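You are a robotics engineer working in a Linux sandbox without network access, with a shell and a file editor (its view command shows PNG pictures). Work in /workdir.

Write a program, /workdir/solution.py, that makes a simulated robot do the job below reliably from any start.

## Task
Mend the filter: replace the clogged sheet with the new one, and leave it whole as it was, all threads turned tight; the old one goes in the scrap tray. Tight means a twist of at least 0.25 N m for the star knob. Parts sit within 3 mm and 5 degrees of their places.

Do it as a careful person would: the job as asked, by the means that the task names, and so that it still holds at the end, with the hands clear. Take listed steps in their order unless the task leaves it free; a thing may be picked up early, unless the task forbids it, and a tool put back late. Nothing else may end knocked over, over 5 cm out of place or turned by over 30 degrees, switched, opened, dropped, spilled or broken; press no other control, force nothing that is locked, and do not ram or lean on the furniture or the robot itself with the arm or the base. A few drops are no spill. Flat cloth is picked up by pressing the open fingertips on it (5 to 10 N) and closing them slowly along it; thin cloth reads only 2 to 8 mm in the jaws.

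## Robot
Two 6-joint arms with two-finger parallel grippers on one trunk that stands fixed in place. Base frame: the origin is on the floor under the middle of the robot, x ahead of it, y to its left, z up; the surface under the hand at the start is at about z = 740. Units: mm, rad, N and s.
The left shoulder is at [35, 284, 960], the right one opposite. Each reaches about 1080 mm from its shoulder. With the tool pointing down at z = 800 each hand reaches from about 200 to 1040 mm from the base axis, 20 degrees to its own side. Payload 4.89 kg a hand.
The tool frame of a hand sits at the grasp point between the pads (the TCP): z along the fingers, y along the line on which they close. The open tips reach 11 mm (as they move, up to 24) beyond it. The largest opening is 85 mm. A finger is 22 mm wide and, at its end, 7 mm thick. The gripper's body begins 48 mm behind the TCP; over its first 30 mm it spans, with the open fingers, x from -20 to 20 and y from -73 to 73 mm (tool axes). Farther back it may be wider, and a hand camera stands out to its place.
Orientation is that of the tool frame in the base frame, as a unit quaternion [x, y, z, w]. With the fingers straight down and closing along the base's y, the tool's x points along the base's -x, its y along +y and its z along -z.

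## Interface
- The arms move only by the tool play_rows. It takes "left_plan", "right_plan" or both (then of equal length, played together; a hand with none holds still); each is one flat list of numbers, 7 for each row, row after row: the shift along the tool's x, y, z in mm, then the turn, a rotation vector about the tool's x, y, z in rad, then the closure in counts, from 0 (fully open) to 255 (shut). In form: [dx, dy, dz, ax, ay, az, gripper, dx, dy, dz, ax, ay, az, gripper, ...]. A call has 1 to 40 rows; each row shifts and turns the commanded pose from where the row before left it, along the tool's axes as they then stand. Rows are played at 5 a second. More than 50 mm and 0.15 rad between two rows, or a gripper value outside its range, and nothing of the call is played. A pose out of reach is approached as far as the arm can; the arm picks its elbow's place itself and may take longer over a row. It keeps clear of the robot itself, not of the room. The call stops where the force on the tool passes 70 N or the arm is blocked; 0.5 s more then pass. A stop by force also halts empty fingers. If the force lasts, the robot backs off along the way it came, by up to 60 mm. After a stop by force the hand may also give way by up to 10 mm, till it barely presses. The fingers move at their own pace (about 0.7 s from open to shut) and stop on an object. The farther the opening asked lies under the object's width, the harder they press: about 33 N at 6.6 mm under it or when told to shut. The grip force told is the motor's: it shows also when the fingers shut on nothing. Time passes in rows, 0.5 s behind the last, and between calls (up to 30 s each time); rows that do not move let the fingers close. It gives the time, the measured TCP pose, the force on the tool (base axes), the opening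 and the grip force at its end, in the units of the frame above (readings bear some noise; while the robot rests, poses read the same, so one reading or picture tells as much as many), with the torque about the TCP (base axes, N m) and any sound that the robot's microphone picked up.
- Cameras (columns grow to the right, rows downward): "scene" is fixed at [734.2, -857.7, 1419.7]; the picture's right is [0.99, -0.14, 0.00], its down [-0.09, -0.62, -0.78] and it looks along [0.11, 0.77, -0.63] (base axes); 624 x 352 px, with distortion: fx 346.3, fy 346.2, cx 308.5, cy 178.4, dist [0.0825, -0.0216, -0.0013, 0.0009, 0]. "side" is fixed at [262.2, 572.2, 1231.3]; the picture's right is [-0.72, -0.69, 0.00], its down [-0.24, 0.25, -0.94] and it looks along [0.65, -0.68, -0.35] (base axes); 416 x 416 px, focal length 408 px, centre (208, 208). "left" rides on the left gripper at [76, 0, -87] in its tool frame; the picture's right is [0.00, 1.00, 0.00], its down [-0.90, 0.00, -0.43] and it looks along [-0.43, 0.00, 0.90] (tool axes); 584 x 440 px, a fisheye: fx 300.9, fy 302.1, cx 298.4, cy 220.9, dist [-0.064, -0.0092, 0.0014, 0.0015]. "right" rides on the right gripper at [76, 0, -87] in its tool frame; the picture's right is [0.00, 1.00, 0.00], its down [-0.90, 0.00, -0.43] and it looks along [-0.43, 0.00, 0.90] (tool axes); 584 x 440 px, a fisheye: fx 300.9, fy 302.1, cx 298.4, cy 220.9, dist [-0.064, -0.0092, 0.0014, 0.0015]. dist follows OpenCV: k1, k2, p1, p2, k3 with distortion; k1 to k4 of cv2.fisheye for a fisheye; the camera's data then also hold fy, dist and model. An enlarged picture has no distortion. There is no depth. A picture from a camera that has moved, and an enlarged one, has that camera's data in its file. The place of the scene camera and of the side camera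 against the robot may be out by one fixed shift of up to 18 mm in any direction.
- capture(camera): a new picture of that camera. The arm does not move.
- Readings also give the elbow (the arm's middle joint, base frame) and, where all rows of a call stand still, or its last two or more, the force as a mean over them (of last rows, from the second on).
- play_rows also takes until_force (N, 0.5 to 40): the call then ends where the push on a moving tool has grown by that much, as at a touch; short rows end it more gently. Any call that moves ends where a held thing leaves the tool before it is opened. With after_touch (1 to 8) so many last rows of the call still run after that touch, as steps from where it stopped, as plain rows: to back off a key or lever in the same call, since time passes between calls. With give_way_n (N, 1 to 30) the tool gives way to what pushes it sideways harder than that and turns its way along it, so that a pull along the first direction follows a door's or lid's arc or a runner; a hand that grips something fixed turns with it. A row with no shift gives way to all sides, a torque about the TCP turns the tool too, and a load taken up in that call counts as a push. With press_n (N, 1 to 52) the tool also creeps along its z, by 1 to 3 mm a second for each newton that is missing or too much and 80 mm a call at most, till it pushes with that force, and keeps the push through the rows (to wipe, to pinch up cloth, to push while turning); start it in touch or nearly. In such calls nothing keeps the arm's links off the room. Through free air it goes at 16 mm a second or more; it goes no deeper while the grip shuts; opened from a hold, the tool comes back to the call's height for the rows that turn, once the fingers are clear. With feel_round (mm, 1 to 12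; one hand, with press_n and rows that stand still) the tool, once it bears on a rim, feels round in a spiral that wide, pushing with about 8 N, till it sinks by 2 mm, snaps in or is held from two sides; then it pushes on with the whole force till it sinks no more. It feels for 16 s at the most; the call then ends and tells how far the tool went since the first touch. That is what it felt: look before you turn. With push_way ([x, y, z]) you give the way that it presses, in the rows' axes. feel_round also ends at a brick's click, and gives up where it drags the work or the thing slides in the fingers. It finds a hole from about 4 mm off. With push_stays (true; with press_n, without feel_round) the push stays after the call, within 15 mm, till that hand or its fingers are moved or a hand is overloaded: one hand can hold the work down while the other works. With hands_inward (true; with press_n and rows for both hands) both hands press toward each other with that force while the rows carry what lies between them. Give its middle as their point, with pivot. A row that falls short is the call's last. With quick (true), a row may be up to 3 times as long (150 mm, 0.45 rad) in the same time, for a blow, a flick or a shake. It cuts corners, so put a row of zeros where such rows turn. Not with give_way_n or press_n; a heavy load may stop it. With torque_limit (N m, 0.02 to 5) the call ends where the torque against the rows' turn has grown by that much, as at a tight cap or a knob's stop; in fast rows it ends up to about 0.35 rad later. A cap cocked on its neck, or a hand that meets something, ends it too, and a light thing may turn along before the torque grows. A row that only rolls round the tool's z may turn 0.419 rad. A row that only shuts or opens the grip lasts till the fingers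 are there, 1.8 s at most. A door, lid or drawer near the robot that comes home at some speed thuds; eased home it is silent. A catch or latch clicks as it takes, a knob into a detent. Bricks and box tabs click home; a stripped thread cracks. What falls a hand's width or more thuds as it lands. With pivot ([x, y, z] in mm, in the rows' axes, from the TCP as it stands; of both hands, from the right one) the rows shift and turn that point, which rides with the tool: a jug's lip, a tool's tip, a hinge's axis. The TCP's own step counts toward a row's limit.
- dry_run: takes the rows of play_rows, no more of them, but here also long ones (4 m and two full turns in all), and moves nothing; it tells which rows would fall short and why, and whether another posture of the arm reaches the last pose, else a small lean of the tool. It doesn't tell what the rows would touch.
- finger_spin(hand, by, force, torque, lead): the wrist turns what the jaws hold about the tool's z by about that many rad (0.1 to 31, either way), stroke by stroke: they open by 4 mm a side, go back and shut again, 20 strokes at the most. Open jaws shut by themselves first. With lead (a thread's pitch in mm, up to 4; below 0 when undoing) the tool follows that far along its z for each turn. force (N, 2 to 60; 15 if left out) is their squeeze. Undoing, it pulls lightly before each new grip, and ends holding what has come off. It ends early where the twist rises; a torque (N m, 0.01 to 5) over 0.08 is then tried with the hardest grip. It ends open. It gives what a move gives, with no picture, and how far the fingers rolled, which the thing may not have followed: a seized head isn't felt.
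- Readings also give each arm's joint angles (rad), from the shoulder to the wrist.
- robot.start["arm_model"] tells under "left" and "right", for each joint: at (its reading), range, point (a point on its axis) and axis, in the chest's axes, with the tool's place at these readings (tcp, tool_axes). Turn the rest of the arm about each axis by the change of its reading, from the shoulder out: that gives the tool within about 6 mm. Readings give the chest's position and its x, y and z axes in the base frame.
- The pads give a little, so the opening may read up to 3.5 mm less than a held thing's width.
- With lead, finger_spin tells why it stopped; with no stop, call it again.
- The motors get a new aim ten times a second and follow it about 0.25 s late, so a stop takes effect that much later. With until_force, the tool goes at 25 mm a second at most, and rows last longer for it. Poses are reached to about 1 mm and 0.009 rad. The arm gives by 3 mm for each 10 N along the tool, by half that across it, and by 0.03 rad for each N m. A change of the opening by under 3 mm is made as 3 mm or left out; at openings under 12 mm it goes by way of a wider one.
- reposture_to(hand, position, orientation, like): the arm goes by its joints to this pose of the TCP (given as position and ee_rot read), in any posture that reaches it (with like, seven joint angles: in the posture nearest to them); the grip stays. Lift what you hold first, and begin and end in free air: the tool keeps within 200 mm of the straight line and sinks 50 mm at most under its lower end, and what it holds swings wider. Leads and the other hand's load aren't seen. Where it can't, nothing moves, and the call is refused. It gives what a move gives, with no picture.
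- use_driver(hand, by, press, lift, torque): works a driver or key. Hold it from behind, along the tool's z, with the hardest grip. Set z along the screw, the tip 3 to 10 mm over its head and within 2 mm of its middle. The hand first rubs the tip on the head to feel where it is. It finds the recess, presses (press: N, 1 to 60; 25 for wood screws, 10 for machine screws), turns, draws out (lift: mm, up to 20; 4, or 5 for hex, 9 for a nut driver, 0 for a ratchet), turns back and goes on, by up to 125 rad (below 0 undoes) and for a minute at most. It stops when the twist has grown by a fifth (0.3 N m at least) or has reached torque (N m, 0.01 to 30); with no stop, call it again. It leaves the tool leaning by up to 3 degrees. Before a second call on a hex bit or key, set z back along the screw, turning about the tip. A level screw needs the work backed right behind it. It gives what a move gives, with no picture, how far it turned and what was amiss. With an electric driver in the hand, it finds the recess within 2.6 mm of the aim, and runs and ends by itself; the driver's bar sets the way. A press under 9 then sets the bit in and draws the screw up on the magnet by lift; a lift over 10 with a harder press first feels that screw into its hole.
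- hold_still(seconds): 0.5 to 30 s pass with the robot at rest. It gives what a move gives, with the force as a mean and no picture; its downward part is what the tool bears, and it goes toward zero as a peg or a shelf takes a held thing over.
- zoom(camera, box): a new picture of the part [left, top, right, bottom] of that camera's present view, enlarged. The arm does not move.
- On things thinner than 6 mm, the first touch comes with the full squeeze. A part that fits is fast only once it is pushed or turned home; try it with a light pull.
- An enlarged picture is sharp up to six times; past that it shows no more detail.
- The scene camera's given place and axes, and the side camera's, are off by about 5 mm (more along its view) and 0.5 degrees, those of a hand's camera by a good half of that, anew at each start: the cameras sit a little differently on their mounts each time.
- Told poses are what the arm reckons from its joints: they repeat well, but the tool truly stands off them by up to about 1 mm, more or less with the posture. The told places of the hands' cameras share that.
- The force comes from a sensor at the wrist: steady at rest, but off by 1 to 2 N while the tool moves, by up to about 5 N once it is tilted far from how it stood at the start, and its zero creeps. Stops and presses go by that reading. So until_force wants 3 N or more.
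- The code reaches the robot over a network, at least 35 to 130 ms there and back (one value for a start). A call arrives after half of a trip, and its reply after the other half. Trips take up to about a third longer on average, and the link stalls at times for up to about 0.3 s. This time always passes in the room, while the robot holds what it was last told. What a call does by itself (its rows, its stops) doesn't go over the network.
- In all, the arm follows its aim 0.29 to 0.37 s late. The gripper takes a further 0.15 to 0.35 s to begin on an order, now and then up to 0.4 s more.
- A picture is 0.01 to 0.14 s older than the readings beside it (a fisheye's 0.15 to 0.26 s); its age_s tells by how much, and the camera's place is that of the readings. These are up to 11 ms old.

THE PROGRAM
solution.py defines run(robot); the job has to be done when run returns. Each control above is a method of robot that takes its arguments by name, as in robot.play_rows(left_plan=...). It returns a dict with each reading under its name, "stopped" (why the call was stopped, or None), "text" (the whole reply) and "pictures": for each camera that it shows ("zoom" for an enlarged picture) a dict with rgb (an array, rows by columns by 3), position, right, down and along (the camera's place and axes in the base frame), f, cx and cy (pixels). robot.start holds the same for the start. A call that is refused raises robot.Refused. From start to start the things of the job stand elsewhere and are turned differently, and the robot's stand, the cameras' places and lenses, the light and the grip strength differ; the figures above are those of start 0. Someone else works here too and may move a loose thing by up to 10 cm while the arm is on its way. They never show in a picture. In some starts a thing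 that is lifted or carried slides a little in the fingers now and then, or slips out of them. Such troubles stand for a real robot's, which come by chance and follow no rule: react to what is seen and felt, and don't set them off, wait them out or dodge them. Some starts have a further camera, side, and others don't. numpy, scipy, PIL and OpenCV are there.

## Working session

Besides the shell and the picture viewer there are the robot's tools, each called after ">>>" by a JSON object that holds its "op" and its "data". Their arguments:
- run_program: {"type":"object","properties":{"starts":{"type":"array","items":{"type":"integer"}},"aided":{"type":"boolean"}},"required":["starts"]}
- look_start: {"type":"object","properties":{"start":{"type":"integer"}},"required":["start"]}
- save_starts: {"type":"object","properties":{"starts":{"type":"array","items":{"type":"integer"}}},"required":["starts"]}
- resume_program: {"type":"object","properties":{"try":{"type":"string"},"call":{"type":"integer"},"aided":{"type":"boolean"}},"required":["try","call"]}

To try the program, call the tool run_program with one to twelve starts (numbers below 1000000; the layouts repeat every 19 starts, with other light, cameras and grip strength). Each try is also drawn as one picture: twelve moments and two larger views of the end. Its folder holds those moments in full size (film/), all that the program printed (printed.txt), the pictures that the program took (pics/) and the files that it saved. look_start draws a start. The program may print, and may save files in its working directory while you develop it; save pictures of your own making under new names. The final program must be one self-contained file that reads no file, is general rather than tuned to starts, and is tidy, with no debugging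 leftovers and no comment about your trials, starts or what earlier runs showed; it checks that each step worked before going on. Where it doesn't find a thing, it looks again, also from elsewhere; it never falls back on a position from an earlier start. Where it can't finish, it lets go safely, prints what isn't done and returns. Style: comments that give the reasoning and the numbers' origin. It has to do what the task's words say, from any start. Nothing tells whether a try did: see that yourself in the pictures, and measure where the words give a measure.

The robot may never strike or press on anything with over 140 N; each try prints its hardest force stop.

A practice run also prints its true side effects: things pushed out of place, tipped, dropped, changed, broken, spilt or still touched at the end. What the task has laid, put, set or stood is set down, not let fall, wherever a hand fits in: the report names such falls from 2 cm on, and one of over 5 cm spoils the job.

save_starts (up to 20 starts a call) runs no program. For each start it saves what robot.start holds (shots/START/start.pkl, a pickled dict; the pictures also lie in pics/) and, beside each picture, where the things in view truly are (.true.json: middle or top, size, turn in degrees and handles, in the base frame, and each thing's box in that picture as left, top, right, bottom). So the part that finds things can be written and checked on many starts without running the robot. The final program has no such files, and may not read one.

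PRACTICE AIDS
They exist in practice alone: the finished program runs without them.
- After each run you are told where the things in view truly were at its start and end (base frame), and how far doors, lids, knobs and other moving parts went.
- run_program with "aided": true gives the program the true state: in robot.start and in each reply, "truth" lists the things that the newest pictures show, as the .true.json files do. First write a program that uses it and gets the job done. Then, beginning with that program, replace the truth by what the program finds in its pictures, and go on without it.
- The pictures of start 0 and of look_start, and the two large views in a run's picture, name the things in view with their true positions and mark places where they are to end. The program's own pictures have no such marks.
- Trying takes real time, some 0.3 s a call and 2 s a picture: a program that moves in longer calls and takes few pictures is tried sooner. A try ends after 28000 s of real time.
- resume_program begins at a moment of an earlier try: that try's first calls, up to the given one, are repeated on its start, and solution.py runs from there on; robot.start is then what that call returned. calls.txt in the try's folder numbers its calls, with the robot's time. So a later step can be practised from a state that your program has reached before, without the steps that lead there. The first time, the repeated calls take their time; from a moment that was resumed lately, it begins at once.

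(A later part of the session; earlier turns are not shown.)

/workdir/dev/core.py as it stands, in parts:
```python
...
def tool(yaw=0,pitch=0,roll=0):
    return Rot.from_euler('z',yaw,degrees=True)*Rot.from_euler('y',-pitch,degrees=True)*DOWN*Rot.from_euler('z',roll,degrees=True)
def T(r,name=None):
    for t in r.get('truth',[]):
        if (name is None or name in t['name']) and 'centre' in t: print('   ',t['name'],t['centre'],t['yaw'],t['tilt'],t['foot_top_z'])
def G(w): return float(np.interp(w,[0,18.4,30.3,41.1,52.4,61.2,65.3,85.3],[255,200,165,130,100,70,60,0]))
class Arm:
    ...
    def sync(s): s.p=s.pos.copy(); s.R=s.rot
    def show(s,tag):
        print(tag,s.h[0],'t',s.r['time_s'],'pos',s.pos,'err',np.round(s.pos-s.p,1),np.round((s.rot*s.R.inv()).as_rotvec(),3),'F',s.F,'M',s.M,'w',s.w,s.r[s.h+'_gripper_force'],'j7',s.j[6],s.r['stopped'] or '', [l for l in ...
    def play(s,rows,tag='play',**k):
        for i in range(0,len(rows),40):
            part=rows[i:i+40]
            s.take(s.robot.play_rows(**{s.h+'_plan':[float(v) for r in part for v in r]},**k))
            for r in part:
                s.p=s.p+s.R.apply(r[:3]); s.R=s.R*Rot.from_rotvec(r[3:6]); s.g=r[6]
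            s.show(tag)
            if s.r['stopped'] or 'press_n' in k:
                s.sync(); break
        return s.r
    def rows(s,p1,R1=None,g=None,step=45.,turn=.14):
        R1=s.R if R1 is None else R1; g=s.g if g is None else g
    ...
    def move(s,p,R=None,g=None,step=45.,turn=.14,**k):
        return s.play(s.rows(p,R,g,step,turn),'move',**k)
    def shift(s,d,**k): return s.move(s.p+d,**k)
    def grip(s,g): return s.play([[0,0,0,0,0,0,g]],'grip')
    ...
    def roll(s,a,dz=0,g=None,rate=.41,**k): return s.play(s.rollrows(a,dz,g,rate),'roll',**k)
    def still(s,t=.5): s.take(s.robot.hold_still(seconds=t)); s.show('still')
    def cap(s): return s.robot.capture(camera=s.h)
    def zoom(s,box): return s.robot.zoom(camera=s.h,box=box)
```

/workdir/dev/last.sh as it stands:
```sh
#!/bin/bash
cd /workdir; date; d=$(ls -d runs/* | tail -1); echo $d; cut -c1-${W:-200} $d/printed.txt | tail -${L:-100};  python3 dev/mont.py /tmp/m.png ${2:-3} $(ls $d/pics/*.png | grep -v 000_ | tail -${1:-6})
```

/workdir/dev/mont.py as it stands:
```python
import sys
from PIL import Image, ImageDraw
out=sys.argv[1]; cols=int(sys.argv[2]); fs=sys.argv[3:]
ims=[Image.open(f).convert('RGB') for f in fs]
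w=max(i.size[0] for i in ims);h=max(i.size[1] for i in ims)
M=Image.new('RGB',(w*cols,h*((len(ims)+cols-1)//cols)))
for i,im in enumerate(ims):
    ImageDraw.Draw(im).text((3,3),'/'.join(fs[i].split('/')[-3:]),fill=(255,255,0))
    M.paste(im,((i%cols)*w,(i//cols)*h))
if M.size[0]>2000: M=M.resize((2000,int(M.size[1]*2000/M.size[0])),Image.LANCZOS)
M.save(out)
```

View /tmp/m.png

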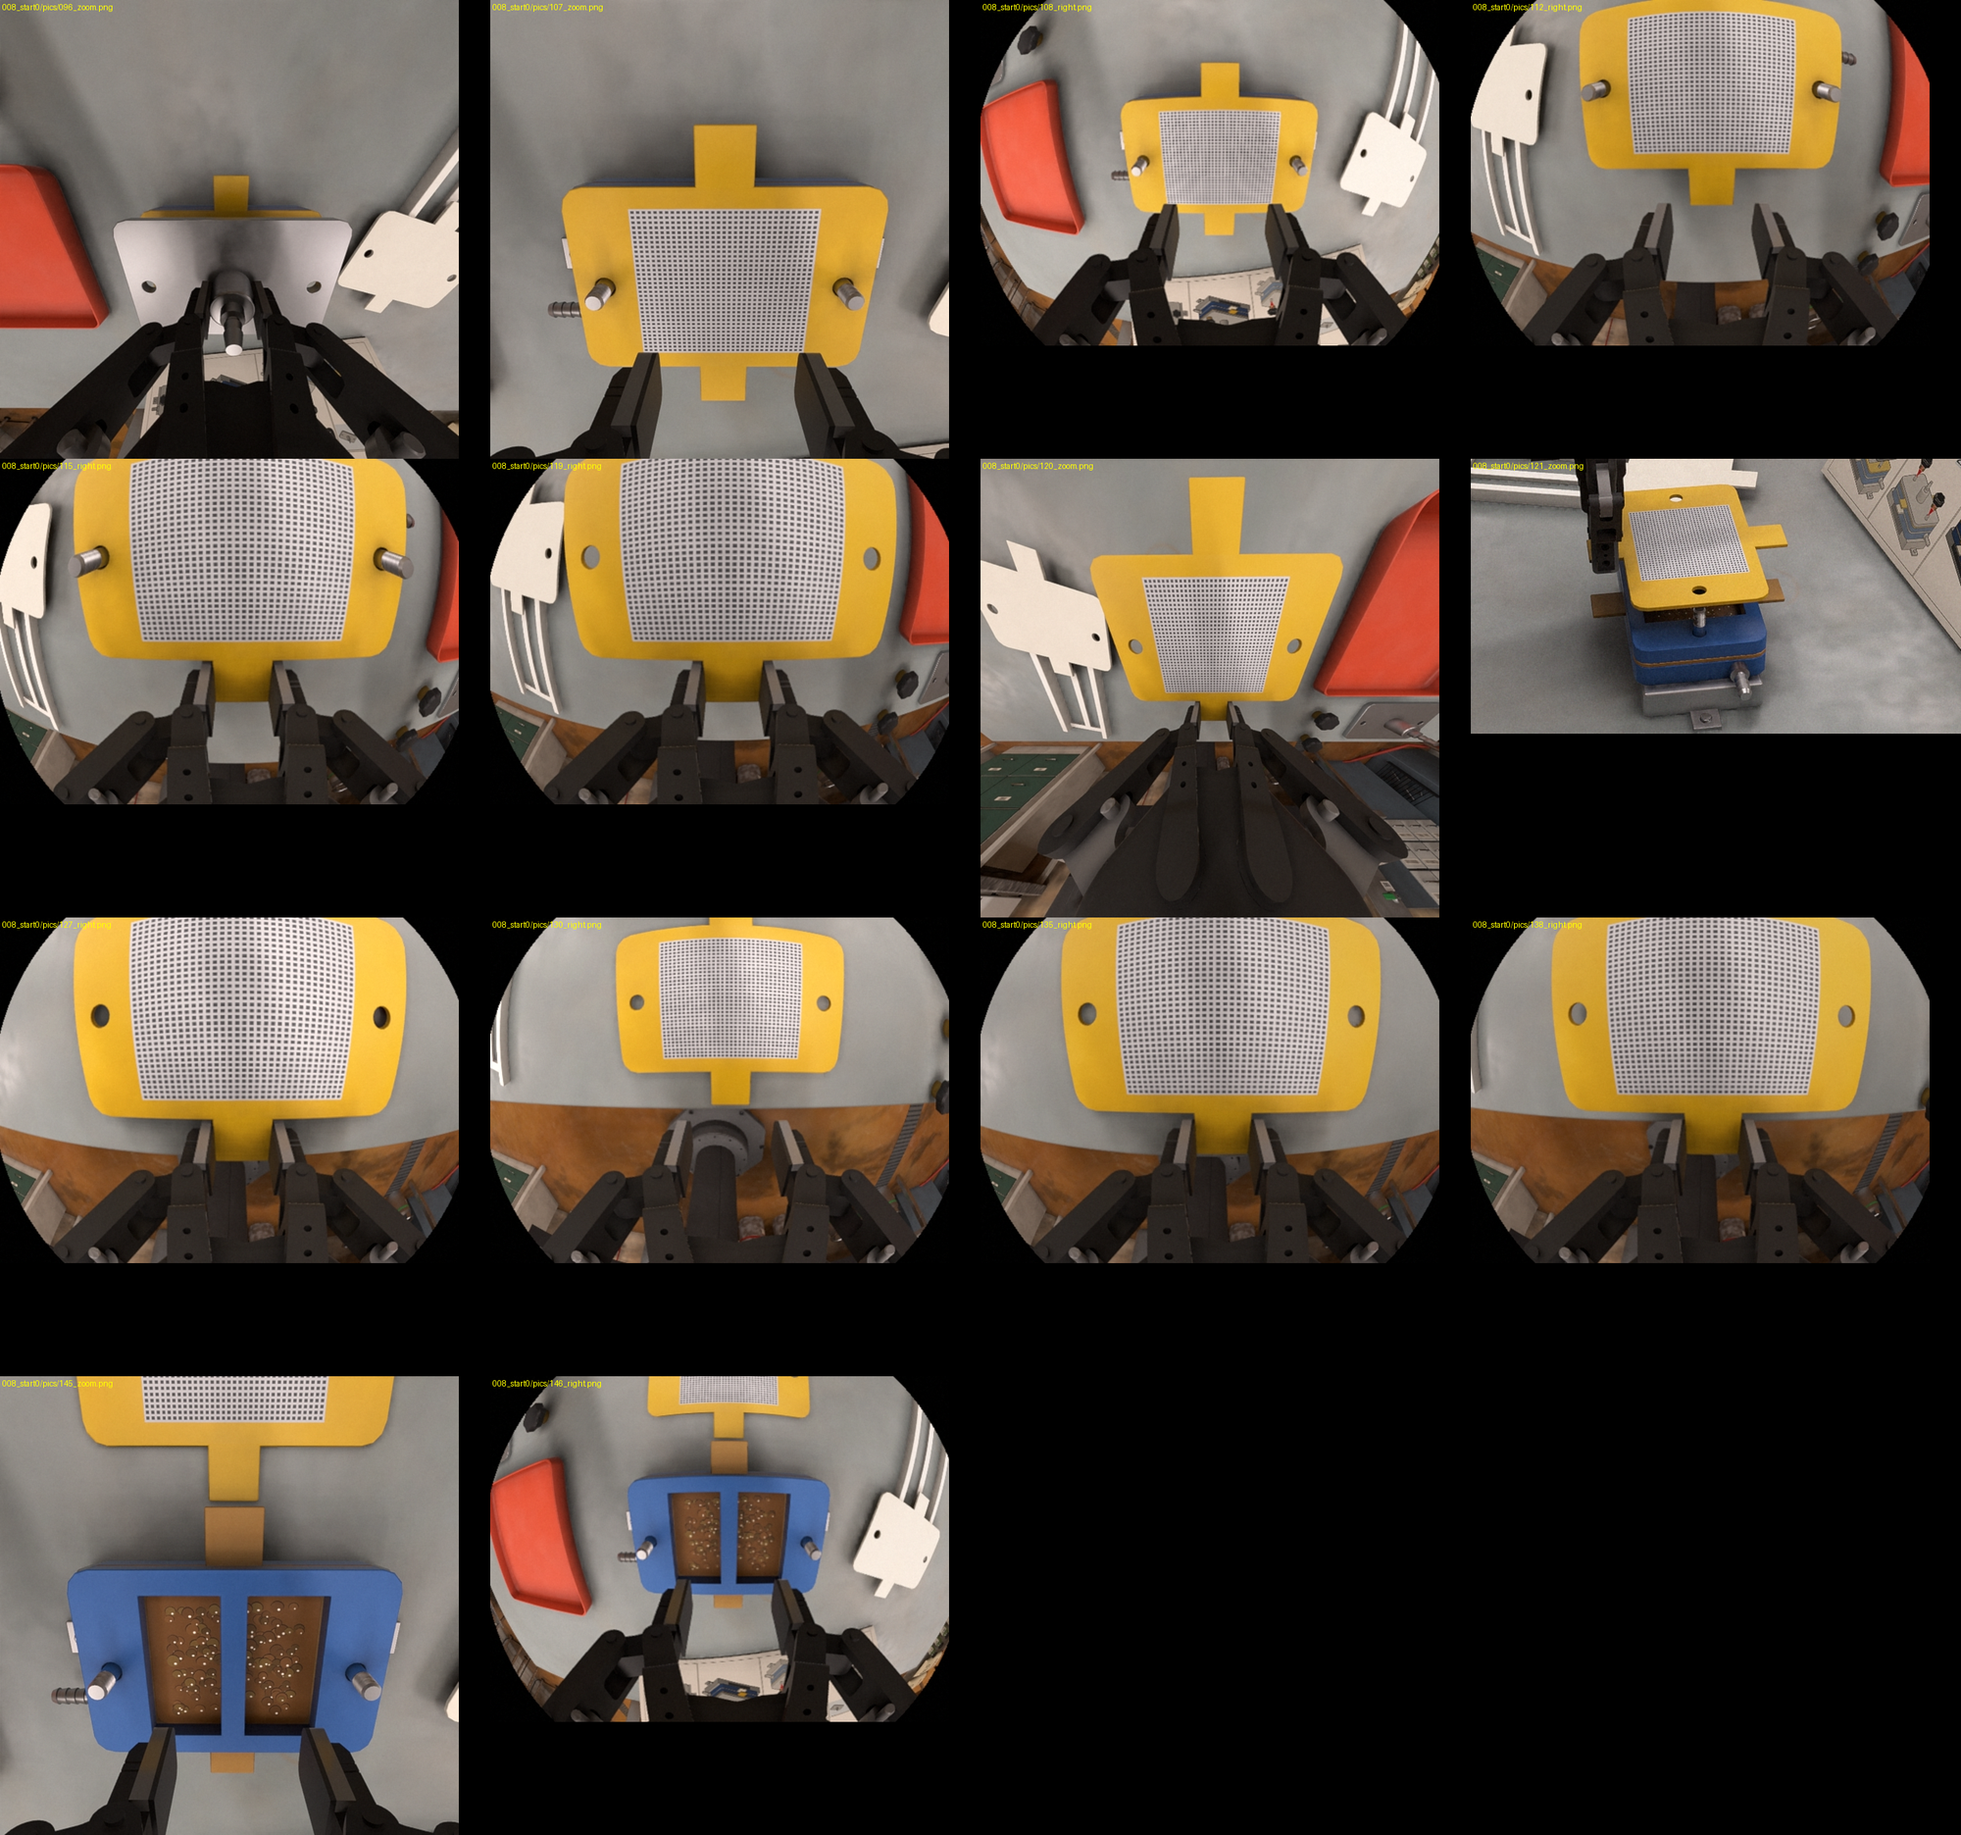

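```bash
cd /workdir; cat > dev/e6.py <<'E'
def put(a,x,y,z,R=None):
    a.move([x,y,a.p[2]],R)
    a.move([x,y,z+12])
    a.move([x,y,z-10],step=3,until_force=4); a.still()
def run(robot):
    a=Arm(robot,'right',G(45)); t0=time.time()
    a.move([860,-50,850],tool(),g=G(30))
    a.move([860,-50,817],step=10,until_force=6); a.grip(255)
    a.shift([0,0,45],step=4,until_force=15); a.still(); T(a.cap(),'frame'); a.zoom([100,60,500,330])
    a.move([682,-208,870],tool(90))
    put(a,682,-208,767)
    a.grip(G(30)); a.shift([0,0,140])
    a.move([860,-50,900],tool()); a.zoom([150,60,450,290]); T(a.cap(),'e')
    a.move([790,-50,850],tool(),g=G(45))
    a.move([790,-50,808],step=10,until_force=6); a.grip(G(27))
    a.shift([0,0,60],step=4,until_force=15); a.still(); T(a.cap(),'clog')
    a.move([810,-370,868])
    put(a,810,-370,768); T(a.cap(),'clog')
    a.grip(G(40)); a.shift([0,0,140]); T(a.cap(),'clog')
    a.move([860,-50,900],tool()); a.zoom([150,60,450,290]); a.cap()
    a.move([700,-400,1000])
    a=Arm(robot,'left'); a.still(); a.sync()
    c=np.array([886,199.]); yaw=-16
    u=np.array([np.cos(np.radians(yaw)),np.sin(np.radians(yaw))])
    a.move([*c,900],tool(yaw)); a.zoom([150,60,450,290]); a.cap()
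    tab=c-70*u
    a.move([*tab,860],tool(yaw),g=G(45)); print(a.r['text'])
    a.roll(-np.pi)
    a.move([*tab,800]); a.move([*tab,776],step=5,until_force=6); a.cap()
    a.grip(G(27)); a.shift([0,0,100],step=20); T(a.cap(),'new')
    a.roll(np.pi); a.move([790,-50,876],tool(),step=30); a.roll(np.pi); T(a.cap(),'new')
    print('real',time.time()-t0)
E
cat dev/core.py dev/e6.py > solution.py; tail -3 runs/008_start0/calls.txt
```

```text
115 244.1 s play_rows
116 244.2 s zoom
117 244.3 s capture
```

>>> {"op": "resume_program", "data": {"try": "008_start0", "call": 115, "aided": true}}

```text
start 0: the program ran to its end; ended at 317 s after 52 calls; force stops 0; side effects: new sheet is still touched; picture: runs/009_start0/film.png
truly, at the start (base frame, mm): new sheet middle [886.0, 199.0, 758.0], turned -106.0 degrees; hop screen middle [860.0, -50.0, 806.0], turned -90.0 degrees; filter frame middle [860.0, -50.0, 797.0], turned -90.0 degrees; pressure plate middle [860.0, -50.0, 840.0], turned -90.0 degrees; star knob middle [860.0, 18.0, 833.0], turned -90.0 degrees; star knob middle [860.0, -118.0, 833.0], turned -90.0 degrees; clogged sheet middle [860.0, -50.0, 788.0], turned -90.0 degrees; scrap tray top [880.0, -370.0, 744.0], turned -90.0 degrees; scrap tray middle [880.0, -370.0, 755.0], turned -90.0 degrees
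truly, at the end (base frame, mm): new sheet middle [860.0, -50.0, 858.0], turned -90.0 degrees; hop screen middle [690.0, -50.0, 742.0], turned -90.0 degrees; filter frame middle [683.0, -209.0, 762.0], turned 0.0 degrees; pressure plate middle [679.0, -480.0, 772.0], turned -90.0 degrees; star knob middle [698.0, -301.0, 756.0], turned 7.0 degrees; star knob middle [621.0, -300.0, 756.0], turned 1.0 degrees; clogged sheet middle [881.0, -368.0, 746.0], turned -90.0 degrees; scrap tray top [880.0, -370.0, 744.0], turned -90.0 degrees; sheet rest middle [789.0, 227.0, 748.0], turned -106.0 degrees; scrap tray middle [880.0, -370.0, 755.0], turned -90.0 degrees; leaflet middle [1172.0, 16.0, 873.0], turned -80.0 degrees
 t 296.1 pos [ 523.3  200.1 1157.6] err [-0.2  0.   0. ] [0. 0. 0.] F [-0.19 -0.56  0.54] M [ 0.11 -0.07  0.  ] w 85.3 0.2 j7 0.178  
move l t 298.8 pos [885.3 198.6 899.6] err [-0.7 -0.4 -0.4] [0.004 0.001 0.002] F [-0.4 -0.8 -0.2] M [ 0.12 -0.08  0.  ] w 85.3 0.0 j7 -0.171  
move l t 300.8 pos [818.4 218.3 859.6] err [-0.3  0.  -0.4] [ 0.004 -0.003  0.005] F [ 0.1 -0.1  0.8] M [ 0.05  0.01 -0.01] w 45.2 0.0 j7 -0.187  
time_s: 300.8
left_position: [818.4, 218.3, 859.6]
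left_ee_rot: [0.137, 0.991, 0.002, 0.001]
left_ft_force: [0.1, -0.1, 0.8]
left_ft_torque: [0.05, 0.01, -0.01]
left_width: 45.2
left_gripper_force: 0.0
left_joint angles: [0.089, 0.819, 0.0, 1.141, 1.962, 1.574, -0.187]
left_elbow: [368.1, 385.0, 1249.9]
right_position: [699.4, -399.1, 999.5]
right_ee_rot: [-0.002, 1.0, -0.002, 0.001]
right_ft_force: [0.3, 0.2, -0.2]
right_ft_torque: [-0.04, 0.05, -0.01]
right_width: 40.5
right_gripper_force: 0.1
right_joint angles: [-0.178, 0.363, 0.0, 1.508, 1.873, 1.574, -0.182]
right_elbow: [210.1, -440.1, 1357.1]
left joints allow a turn about the tool's z of: [2.793, -3.142]
chest position: [-0.0, -0.1, 959.9]
chest axes: [[1.0, 0.0, 0.0], [0.0, 1.0, 0.0], [0.0, 0.0, 1.0]]
roll l t 303.2 pos [819.1 218.2 859.7] err [ 0.4 -0.1 -0.3] [ 0.002  0.002 -0.002] F [-0.1  0.3 -0.1] M [-0.02  0.   -0.01] w 45.2 0.1 j7 2.95  
move l t 304.3 pos [819.1 218.2 799.2] err [ 0.4 -0.1 -0.8] [ 0.002  0.002 -0.002] F [0.7 0.3 0.7] M [-0.02  0.1   0.02] w 45.2 0.0 j7 2.95  
move l t 306.1 pos [819.1 218.3 775.4] err [ 0.4  0.  -0.6] [ 0.002  0.002 -0.002] F [ 0.7 -0.1  0.5] M [0.04 0.09 0.  ] w 45.2 0.2 j7 2.95  
grip l t 307.7 pos [819.  218.3 775.4] err [ 0.3  0.  -0.6] [ 0.002  0.002 -0.004] F [ 0.54 -0.04  0.53] M [0.05 0.11 0.  ] w 29.9 17.4 j7 2.95  
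move l t 309.4 pos [818.9 218.3 875.8] err [ 0.2  0.  -0.2] [ 0.002  0.002 -0.002] F [ 0.3 -0.8 -0.4] M [ 0.13  0.06 -0.02] w 29.9 17.7 j7 2.95  
    new sheet [886.0, 199.0, 858.0] -106.0 0 [856.0, 860.0]
roll l t 311.8 pos [819.  218.4 875.4] err [ 0.3  0.1 -0.6] [ 0.002 -0.     0.005] F [ 0.6 -0.7 -0.3] M [ 0.12  0.07 -0.01] w 29.9 17.7 j7 -0.185  
move l t 314.4 pos [790.1 -50.6 875.3] err [ 0.1 -0.6 -0.7] [-0.004  0.002 -0.002] F [ 0.6  0.  -0.3] M [0.   0.09 0.  ] w 29.9 18.1 j7 0.414  
roll l t 316.7 pos [790.3 -50.3 875.7] err [ 0.3 -0.3 -0.3] [-0.     0.004  0.004] F [ 0.7 -0.8  0.3] M [ 0.14  0.11 -0.01] w 29.9 18.0 j7 -2.721  
    new sheet [860.0, -50.0, 858.0] -90.0 0 [855.0, 860.0]
real 84.49432039260864
```

```bash
W=170 /workdir/dev/last.sh 16 4 | grep -v 'leaflet\|rest\|^right\|^chest' | head -70
```

```text
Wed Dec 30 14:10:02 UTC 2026
runs/009_start0
move r t 246.0 pos [860.4 -50.  850.5] err [0.4 0.  0.5] [ 0.006 -0.002  0.   ] F [-0.2 -0.2 -0.2] M [ 0.01 -0.03  0.  ] w 29.2 0.1 j7 0.279  
move r t 248.0 pos [860.2 -49.9 817.8] err [0.2 0.1 0.8] [ 0.006 -0.002  0.   ] F [-0.4  0.2  0. ] M [-0.04 -0.06  0.01] w 29.2 0.1 j7 0.279  
grip r t 249.4 pos [860.2 -49.9 817.7] err [0.2 0.1 0.7] [ 0.006 -0.002  0.   ] F [-0.45 -0.01  0.13] M [-0.08 -0.14 -0.02] w 13.9 32.6 j7 0.279  
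move r t 252.5 pos [860.8 -50.  863.5] err [0.8 0.  1.5] [ 0.006 -0.002  0.   ] F [ 0.1 -0.1 -1.3] M [ 0.    0.01 -0.02] w 13.9 32.5 j7 0.279  
still r t 253.6 pos [860.8 -50.  863.3] err [0.8 0.  1.3] [ 0.006 -0.002  0.   ] F [-0.02 -0.18 -1.46] M [ 0.01  0.   -0.01] w 13.9 33.1 j7 0.279  
    filter frame [861.0, -50.0, 843.0] -90.0 0 [836.0, 850.0]
move r t 256.9 pos [ 682.8 -208.9  869.7] err [ 0.8 -0.9 -0.3] [ 0.004 -0.007  0.   ] F [-0.1  0.3 -1.5] M [-0.04 -0.01 -0.01] w 13.9 32.5 j7 -1.45  
move r t 257.8 pos [ 683.  -208.6  869.8] err [ 1.  -0.6 -0.2] [ 0.003 -0.006  0.   ] F [ 0.    0.27 -1.58] M [-0.04  0.02 -0.01] w 13.9 32.9 j7 -1.449  
move r t 259.2 pos [ 683.9 -208.7  782.4] err [ 1.9 -0.7  3.4] [-0.006 -0.023 -0.003] F [ 0.  -0.8  6.5] M [-0.23 -0.32  0.  ] w 15.3 32.4 j7 -1.445  
move r t 260.3 pos [ 683.2 -208.3  782.5] err [ 1.2 -0.3 25.5] [-0.007 -0.021 -0.003] F [ 0.5 -0.2  1.4] M [-0.11 -0.2   0.03] w 15.0 32.6 j7 -1.443 stopped in row 3 (rig
still r t 261.4 pos [ 683.2 -208.6  783.4] err [ 0.  -0.3  0.9] [0.004 0.007 0.001] F [-0.74 -0.04  1.87] M [-0.14 -0.31  0.  ] w 15.0 32.7 j7 -1.447  
grip r t 262.7 pos [ 683.3 -207.9  782.2] err [ 0.1  0.4 -0.3] [0.013 0.016 0.006] F [-0.51 -0.11  0.65] M [ 0.01 -0.03  0.01] w 29.9 0.0 j7 -1.452  
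move r t 264.3 pos [ 685.4 -209.4  921.8] err [ 2.2 -1.1 -0.7] [0.013 0.016 0.006] F [-0.6  0.6 -0.3] M [-0.09 -0.08 -0.02] w 29.9 0.0 j7 -1.456  
move r t 267.4 pos [860.6 -49.7 898.1] err [ 0.6  0.3 -1.9] [0.012 0.02  0.006] F [ 0.  -0.3 -0.6] M [ 0.04 -0.02  0.  ] w 29.9 0.0 j7 0.271  
    new sheet [886.0, 199.0, 758.0] -106.0 0 [756.0, 760.0]
    hop screen [690.0, -50.0, 742.0] -90.0 0 [740.0, 744.0]
    filter frame [683.0, -209.0, 762.0] 0.0 9 [739.0, 785.0]
    pressure plate [679.0, -480.0, 772.0] -90.0 0 [740.0, 805.0]
    clogged sheet [860.0, -50.0, 788.0] -90.0 0 [786.0, 790.0]
move r t 268.7 pos [789.7 -50.6 849.5] err [-0.3 -0.6 -0.5] [0.016 0.016 0.004] F [ 0.  -0.1  0.1] M [0.   0.01 0.  ] w 45.2 0.0 j7 0.295  
move r t 271.1 pos [789.5 -49.6 807.4] err [-0.5  0.4 -0.6] [0.016 0.018 0.004] F [-0.3 -0.2 -0.2] M [ 0.02 -0.04  0.  ] w 45.2 0.0 j7 0.295  
grip r t 272.7 pos [789.5 -49.7 807.4] err [-0.5  0.3 -0.6] [0.016 0.02  0.004] F [-0.39 -0.15 -0.02] M [ 0.03 -0.03  0.02] w 29.9 18.7 j7 0.295  
move r t 276.4 pos [790.6 -50.2 867.3] err [ 0.6 -0.2 -0.7] [0.016 0.02  0.004] F [-0.1  0.3 -1.1] M [-0.05  0.04 -0.02] w 29.9 18.7 j7 0.295  
still r t 277.5 pos [790.4 -50.1 867.4] err [ 0.4 -0.1 -0.6] [0.016 0.02  0.004] F [-0.13  0.21 -1.26] M [-0.03  0.03 -0.02] w 29.9 18.6 j7 0.295  
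    clogged sheet [861.0, -50.0, 848.0] -90.0 0 [846.0, 850.0]
move r t 279.9 pos [ 812.  -369.8  863.3] err [ 2.   0.2 -4.7] [0.016 0.02  0.004] F [-0.4 -0.1 -0.6] M [-0.02  0.01 -0.01] w 29.9 18.3 j7 -0.12  
move r t 280.9 pos [ 812.1 -369.8  862.9] err [ 2.1  0.2 -5.1] [0.016 0.02  0.004] F [-0.39  0.26 -0.67] M [-0.06  0.01 -0.01] w 29.9 18.0 j7 -0.12  
move r t 282.2 pos [ 810.2 -368.9  774.7] err [ 0.2  1.1 -5.3] [0.014 0.02  0.004] F [-0.4 -0.2 -0.5] M [0.01 0.   0.01] w 29.9 18.1 j7 -0.119  
move r t 283.9 pos [ 810.3 -368.5  767.9] err [0.3 1.5 9.9] [0.014 0.02  0.004] F [-0.6  0.1  0.9] M [-0.04 -0.03 -0.01] w 29.9 18.2 j7 -0.119 stopped in row 5 (right han
still r t 284.9 pos [ 810.3 -368.5  767.9] err [0. 0. 0.] [0. 0. 0.] F [-0.17 -0.05  0.33] M [-0.04 -0.03  0.01] w 29.9 17.9 j7 -0.119  
    clogged sheet [881.0, -368.0, 749.0] -90.0 0 [746.0, 751.0]
grip r t 286.3 pos [ 810.3 -368.5  768. ] err [0.  0.  0.1] [0. 0. 0.] F [-0.35  0.05  0.07] M [-0.03 -0.03  0.  ] w 40.5 0.0 j7 -0.119  
move r t 287.9 pos [ 809.2 -368.5  907.9] err [-1.1  0.   0. ] [0. 0. 0.] F [-0.1  0.  -0.5] M [-0.02  0.   -0.02] w 40.5 0.1 j7 -0.119  
    clogged sheet [881.0, -368.0, 746.0] -90.0 0 [744.0, 748.0]
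move r t 291.4 pos [859.5 -51.  899.9] err [-0.5 -1.  -0.1] [-0.004 -0.002  0.004] F [ 0.1 -0.2 -0.4] M [ 0.01  0.02 -0.02] w 40.5 0.1 j7 0.278  
move r t 295.0 pos [ 699.8 -399.5 1000. ] err [-0.2  0.5 -0. ] [-0.004 -0.002  0.004] F [ 0.   0.3 -0.1] M [-0.04  0.02  0.  ] w 40.5 0.0 j7 -0.182  
still l t 296.1 pos [ 523.3  200.1 1157.6] err [-0.2  0.   0. ] [0. 0. 0.] F [-0.19 -0.56  0.54] M [ 0.11 -0.07  0.  ] w 85.3 0.2 j7 0.178  
move l t 298.8 pos [885.3 198.6 899.6] err [-0.7 -0.4 -0.4] [0.004 0.001 0.002] F [-0.4 -0.8 -0.2] M [ 0.12 -0.08  0.  ] w 85.3 0.0 j7 -0.171  
move l t 300.8 pos [818.4 218.3 859.6] err [-0.3  0.  -0.4] [ 0.004 -0.003  0.005] F [ 0.1 -0.1  0.8] M [ 0.05  0.01 -0.01] w 45.2 0.0 j7 -0.187  
time_s: 300.8
left_position: [818.4, 218.3, 859.6]
left_ee_rot: [0.137, 0.991, 0.002, 0.001]
left_ft_force: [0.1, -0.1, 0.8]
left_ft_torque: [0.05, 0.01, -0.01]
left_width: 45.2
left_gripper_force: 0.0
left_joint angles: [0.089, 0.819, 0.0, 1.141, 1.962, 1.574, -0.187]
left_elbow: [368.1, 385.0, 1249.9]
left joints allow a turn about the tool's z of: [2.793, -3.142]
roll l t 303.2 pos [819.1 218.2 859.7] err [ 0.4 -0.1 -0.3] [ 0.002  0.002 -0.002] F [-0.1  0.3 -0.1] M [-0.02  0.   -0.01] w 45.2 0.1 j7 2.95  
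move l t 304.3 pos [819.1 218.2 799.2] err [ 0.4 -0.1 -0.8] [ 0.002  0.002 -0.002] F [0.7 0.3 0.7] M [-0.02  0.1   0.02] w 45.2 0.0 j7 2.95  
move l t 306.1 pos [819.1 218.3 775.4] err [ 0.4  0.  -0.6] [ 0.002  0.002 -0.002] F [ 0.7 -0.1  0.5] M [0.04 0.09 0.  ] w 45.2 0.2 j7 2.95  
grip l t 307.7 pos [819.  218.3 775.4] err [ 0.3  0.  -0.6] [ 0.002  0.002 -0.004] F [ 0.54 -0.04  0.53] M [0.05 0.11 0.  ] w 29.9 17.4 j7 2.95  
move l t 309.4 pos [818.9 218.3 875.8] err [ 0.2  0.  -0.2] [ 0.002  0.002 -0.002] F [ 0.3 -0.8 -0.4] M [ 0.13  0.06 -0.02] w 29.9 17.7 j7 2.95  
    new sheet [886.0, 199.0, 858.0] -106.0 0 [856.0, 860.0]
roll l t 311.8 pos [819.  218.4 875.4] err [ 0.3  0.1 -0.6] [ 0.002 -0.     0.005] F [ 0.6 -0.7 -0.3] M [ 0.12  0.07 -0.01] w 29.9 17.7 j7 -0.185  
move l t 314.4 pos [790.1 -50.6 875.3] err [ 0.1 -0.6 -0.7] [-0.004  0.002 -0.002] F [ 0.6  0.  -0.3] M [0.   0.09 0.  ] w 29.9 18.1 j7 0.414  
roll l t 316.7 pos [790.3 -50.3 875.7] err [ 0.3 -0.3 -0.3] [-0.     0.004  0.004] F [ 0.7 -0.8  0.3] M [ 0.14  0.11 -0.01] w 29.9 18.0 j7 -2.721  
    new sheet [860.0, -50.0, 858.0] -90.0 0 [855.0, 860.0]
real 84.49432039260864
```

View /tmp/m.png

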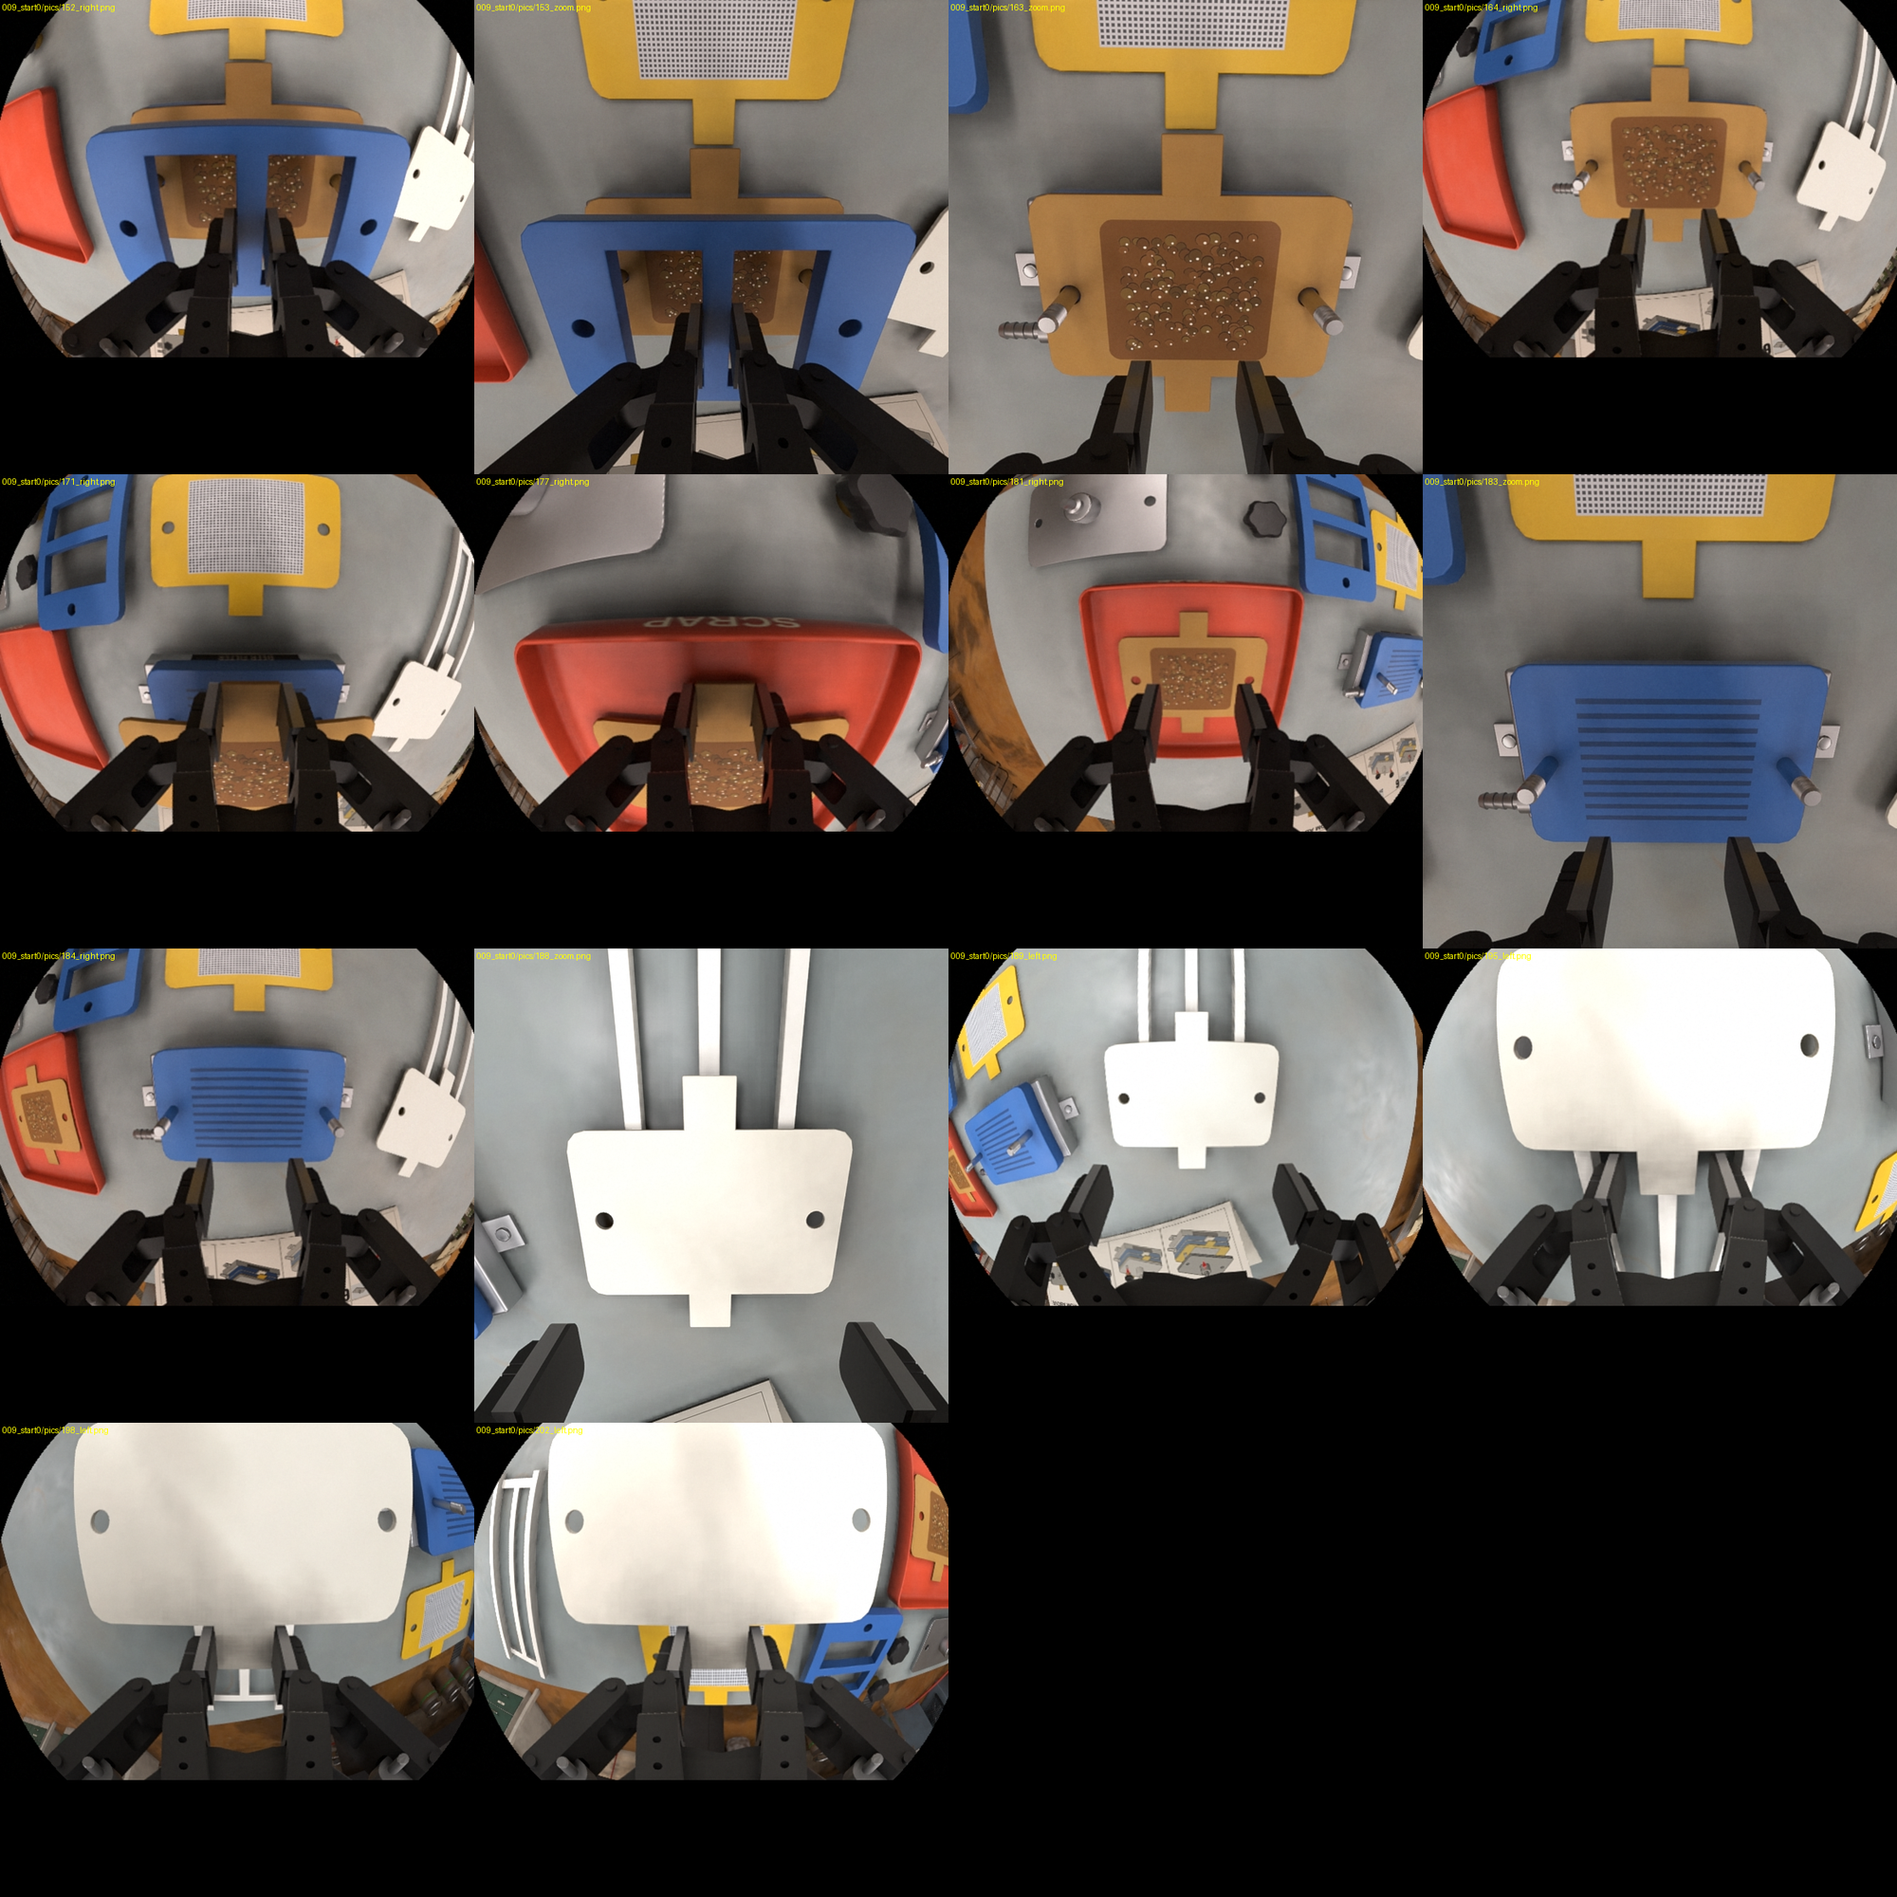

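```bash
cd /workdir; python3 - <<'E'
import re
s=open('dev/core.py').read()
s=s.replace("s.r['stopped'] or ''","(s.r['stopped'] or '')[:12]").replace("'t',s.r['time_s'],'pos',s.pos","s.r['time_s'],s.pos")
s=s.replace("""            if s.r['stopped'] or 'press_n' in k:
                s.sync(); break""","""            if s.r['stopped'] or 'press_n' in k:
                R=s.R; s.sync()
                if np.abs(np.array(part)[:,3:6]).max()<1e-3: s.R=R
                break""")
open('dev/core.py','w').write(s)
E
cat > dev/e7.py <<'E'
def run(robot):
    a=Arm(robot,'left',G(27)); t0=time.time()
    R=tool(180)
    for off in [(1,0),(0,1.3),(2,0),(0,2.5),(0,0)]:
        a.move([790+off[0],-50+off[1],856],R)
        a.move([790+off[0],-50+off[1],795],R,step=3,until_force=3); T(a.r,'new')
        if off!=(0,0): a.move([*a.p[:2],860],step=5,until_force=10)
        T(a.r,'new')
    a.cap()
    a.grip(G(45)); a.shift([0,0,80]); T(a.cap(),'new')
    a.roll(-np.pi)
    a.move([600,300,1000])
    print('real',time.time()-t0)
E
cat dev/core.py dev/e7.py > solution.py; tail -2 runs/009_start0/calls.txt
```

```text
166 316.7 s play_rows
167 316.8 s capture
```

>>> {"op": "resume_program", "data": {"try": "009_start0", "call": 166, "aided": true}}

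```text
start 0: the program ran to its end; ended at 350 s after 20 calls; force stops 0; side effects: none; picture: runs/010_start0/film.png
truly, at the start (base frame, mm): new sheet middle [886.0, 199.0, 758.0], turned -106.0 degrees; hop screen middle [860.0, -50.0, 806.0], turned -90.0 degrees; filter frame middle [860.0, -50.0, 797.0], turned -90.0 degrees; pressure plate middle [860.0, -50.0, 840.0], turned -90.0 degrees; star knob middle [860.0, 18.0, 833.0], turned -90.0 degrees; star knob middle [860.0, -118.0, 833.0], turned -90.0 degrees; clogged sheet middle [860.0, -50.0, 788.0], turned -90.0 degrees; scrap tray top [880.0, -370.0, 744.0], turned -90.0 degrees; scrap tray middle [880.0, -370.0, 755.0], turned -90.0 degrees
truly, at the end (base frame, mm): new sheet middle [859.0, -50.0, 788.0], turned -90.0 degrees; hop screen middle [690.0, -50.0, 742.0], turned -90.0 degrees; filter frame middle [683.0, -209.0, 762.0], turned 0.0 degrees; pressure plate middle [679.0, -480.0, 772.0], turned -90.0 degrees; star knob middle [698.0, -301.0, 756.0], turned 7.0 degrees; star knob middle [621.0, -300.0, 756.0], turned 1.0 degrees; clogged sheet middle [881.0, -368.0, 746.0], turned -90.0 degrees; scrap tray top [880.0, -370.0, 744.0], turned -90.0 degrees; scrap tray middle [880.0, -370.0, 755.0], turned -90.0 degrees; sheet rest middle [789.0, 227.0, 748.0], turned -106.0 degrees
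] F [ 0.5 -1.3 -0.6] M [ 0.11  0.09 -0.05] w 29.9 18.4 j7 -2.733 stopped in r 
    new sheet [859.0, -49.0, 804.0] -90.0 0 [802.0, 806.0]
move l 332.2 [789.9 -48.5 859.4] err [ 0.   0.  -0.6] [-0.002 -0.004 -0.008] F [ 0.1 -0.2 -0.4] M [ 0.04  0.03 -0.03] w 29.9 17.8 j7 -2.733  
    new sheet [859.0, -49.0, 842.0] -90.0 0 [840.0, 844.0]
move l 333.2 [791.7 -50.  854.8] err [-0.3  0.  -1.2] [-0.002 -0.004 -0.008] F [-0.4  0.2 -0.5] M [-0.02 -0.03  0.  ] w 29.9 17.8 j7 -2.731  
move l 334.7 [791.5 -49.9 848. ] err [-0.5  0.1 53. ] [-0.    -0.004 -0.006] F [-0.4  0.4  0.8] M [-0.03  0.04  0.04] w 29.9 17.2 j7 -2.731 stopped in r 
    new sheet [861.0, -50.0, 831.0] -90.0 0 [828.0, 834.0]
move l 336.0 [791.6 -50.1 860.3] err [ 0.1 -0.2  0.3] [-0.002 -0.004 -0.008] F [ 0.1 -0.6  0.5] M [ 0.1   0.03 -0.02] w 29.9 17.6 j7 -2.731  
    new sheet [861.0, -50.0, 843.0] -90.0 0 [841.0, 846.0]
move l 337.0 [790.8 -47.9 856.8] err [ 0.8 -0.4  0.8] [-0.002 -0.004 -0.008] F [ 0.  -0.6  0.3] M [0.09 0.01 0.01] w 29.9 17.4 j7 -2.735  
move l 338.6 [791.1 -48.3 846.9] err [ 1.1 -0.8 51.9] [-0.002 -0.004 -0.008] F [-1.1 -2.   0.1] M [ 0.16 -0.01 -0.01] w 29.9 18.1 j7 -2.735 stopped in r 
    new sheet [861.0, -49.0, 830.0] -90.0 1 [827.0, 833.0]
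move l 340.0 [790.5 -47.4 860.9] err [-0.6  0.9  0.9] [-0.002 -0.004 -0.008] F [-0.1 -0.5 -1. ] M [ 0.09  0.02 -0.02] w 29.9 17.6 j7 -2.735  
    new sheet [860.0, -48.0, 844.0] -90.0 1 [841.0, 847.0]
move l 340.9 [789.1 -48.9 856.9] err [-0.9  1.1  0.9] [-0.002 -0.004 -0.008] F [0.3 0.9 0.6] M [-0.1   0.07  0.  ] w 29.9 17.8 j7 -2.731  
move l 342.7 [789.9 -49.1 846.1] err [-0.1  0.9 51.1] [-0.002 -0.004 -0.006] F [ 0.2 -0.5 -0.4] M [ 0.08 -0.04  0.04] w 29.9 17.3 j7 -2.731 stopped in r 
    new sheet [859.0, -49.0, 830.0] -90.0 1 [826.0, 833.0]
    new sheet [859.0, -49.0, 830.0] -90.0 1 [826.0, 833.0]
grip l 344.1 [789.9 -49.1 846.3] err [0.  0.  0.2] [-0.002 -0.004 -0.006] F [-0.25 -0.42 -0.36] M [ 0.1  -0.05  0.  ] w 44.9 0.0 j7 -2.731  
move l 345.3 [789.1 -49.1 926.4] err [-0.8  0.   0.3] [-0.002 -0.004 -0.006] F [-0.2 -1.  -0.4] M [ 0.16 -0.03 -0.01] w 44.9 0.1 j7 -2.73  
    new sheet [859.0, -50.0, 788.0] -90.0 0 [786.0, 790.0]
roll l 347.7 [789.1 -49.2 926. ] err [-0.8 -0.1 -0.1] [ 0.004 -0.004 -0.004] F [0.7 1.  0.3] M [-0.13  0.11  0.  ] w 44.9 0.1 j7 0.412  
move l 350.4 [600.2 300.8 999.5] err [ 0.2  0.8 -0.5] [ 0.002 -0.004 -0.008] F [-0.2 -0.7 -0.5] M [ 0.12 -0.05 -0.01] w 44.9 0.0 j7 -0.033  
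real 42.08450365066528
```

```bash
W=170 /workdir/dev/last.sh 2 2 | head -24
```

```text
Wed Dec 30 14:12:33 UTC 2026
runs/010_start0
move l 318.0 [790.9 -50.  855.6] err [-0.1  0.  -0.4] [-0.002 -0.004 -0.006] F [ 0.7 -0.2  0.5] M [0.04 0.13 0.  ] w 29.9 18.4 j7 -2.731  
move l 322.4 [791.2 -50.  805.3] err [ 0.2  0.  10.3] [-0.    -0.004 -0.008] F [0.4 0.2 1.7] M [0.01 0.04 0.  ] w 29.9 17.7 j7 -2.731 stopped in r 
    new sheet [861.0, -50.0, 788.0] -90.0 0 [786.0, 791.0]
move l 325.4 [790.9 -49.9 861. ] err [-0.3  0.1  1. ] [-0.002 -0.004 -0.008] F [ 0.1  0.8 -0.3] M [-0.1   0.05 -0.02] w 29.9 17.5 j7 -2.731  
    new sheet [860.0, -50.0, 844.0] -90.0 0 [841.0, 846.0]
move l 326.4 [790.1 -48.8 856.6] err [ 0.1 -0.1  0.6] [-0.002 -0.004 -0.008] F [ 1.  -0.1  0.8] M [0.03 0.15 0.  ] w 29.9 17.4 j7 -2.733  
move l 329.9 [789.9 -48.5 821.2] err [-0.1  0.2 26.2] [-0.002 -0.004 -0.008] F [ 0.5 -1.3 -0.6] M [ 0.11  0.09 -0.05] w 29.9 18.4 j7 -2.733 stopped in r 
    new sheet [859.0, -49.0, 804.0] -90.0 0 [802.0, 806.0]
move l 332.2 [789.9 -48.5 859.4] err [ 0.   0.  -0.6] [-0.002 -0.004 -0.008] F [ 0.1 -0.2 -0.4] M [ 0.04  0.03 -0.03] w 29.9 17.8 j7 -2.733  
    new sheet [859.0, -49.0, 842.0] -90.0 0 [840.0, 844.0]
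move l 333.2 [791.7 -50.  854.8] err [-0.3  0.  -1.2] [-0.002 -0.004 -0.008] F [-0.4  0.2 -0.5] M [-0.02 -0.03  0.  ] w 29.9 17.8 j7 -2.731  
move l 334.7 [791.5 -49.9 848. ] err [-0.5  0.1 53. ] [-0.    -0.004 -0.006] F [-0.4  0.4  0.8] M [-0.03  0.04  0.04] w 29.9 17.2 j7 -2.731 stopped in r 
    new sheet [861.0, -50.0, 831.0] -90.0 0 [828.0, 834.0]
move l 336.0 [791.6 -50.1 860.3] err [ 0.1 -0.2  0.3] [-0.002 -0.004 -0.008] F [ 0.1 -0.6  0.5] M [ 0.1   0.03 -0.02] w 29.9 17.6 j7 -2.731  
    new sheet [861.0, -50.0, 843.0] -90.0 0 [841.0, 846.0]
move l 337.0 [790.8 -47.9 856.8] err [ 0.8 -0.4  0.8] [-0.002 -0.004 -0.008] F [ 0.  -0.6  0.3] M [0.09 0.01 0.01] w 29.9 17.4 j7 -2.735  
move l 338.6 [791.1 -48.3 846.9] err [ 1.1 -0.8 51.9] [-0.002 -0.004 -0.008] F [-1.1 -2.   0.1] M [ 0.16 -0.01 -0.01] w 29.9 18.1 j7 -2.735 stopped in r 
    new sheet [861.0, -49.0, 830.0] -90.0 1 [827.0, 833.0]
move l 340.0 [790.5 -47.4 860.9] err [-0.6  0.9  0.9] [-0.002 -0.004 -0.008] F [-0.1 -0.5 -1. ] M [ 0.09  0.02 -0.02] w 29.9 17.6 j7 -2.735  
    new sheet [860.0, -48.0, 844.0] -90.0 1 [841.0, 847.0]
move l 340.9 [789.1 -48.9 856.9] err [-0.9  1.1  0.9] [-0.002 -0.004 -0.008] F [0.3 0.9 0.6] M [-0.1   0.07  0.  ] w 29.9 17.8 j7 -2.731  
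move l 342.7 [789.9 -49.1 846.1] err [-0.1  0.9 51.1] [-0.002 -0.004 -0.006] F [ 0.2 -0.5 -0.4] M [ 0.08 -0.04  0.04] w 29.9 17.3 j7 -2.731 stopped in r 
```

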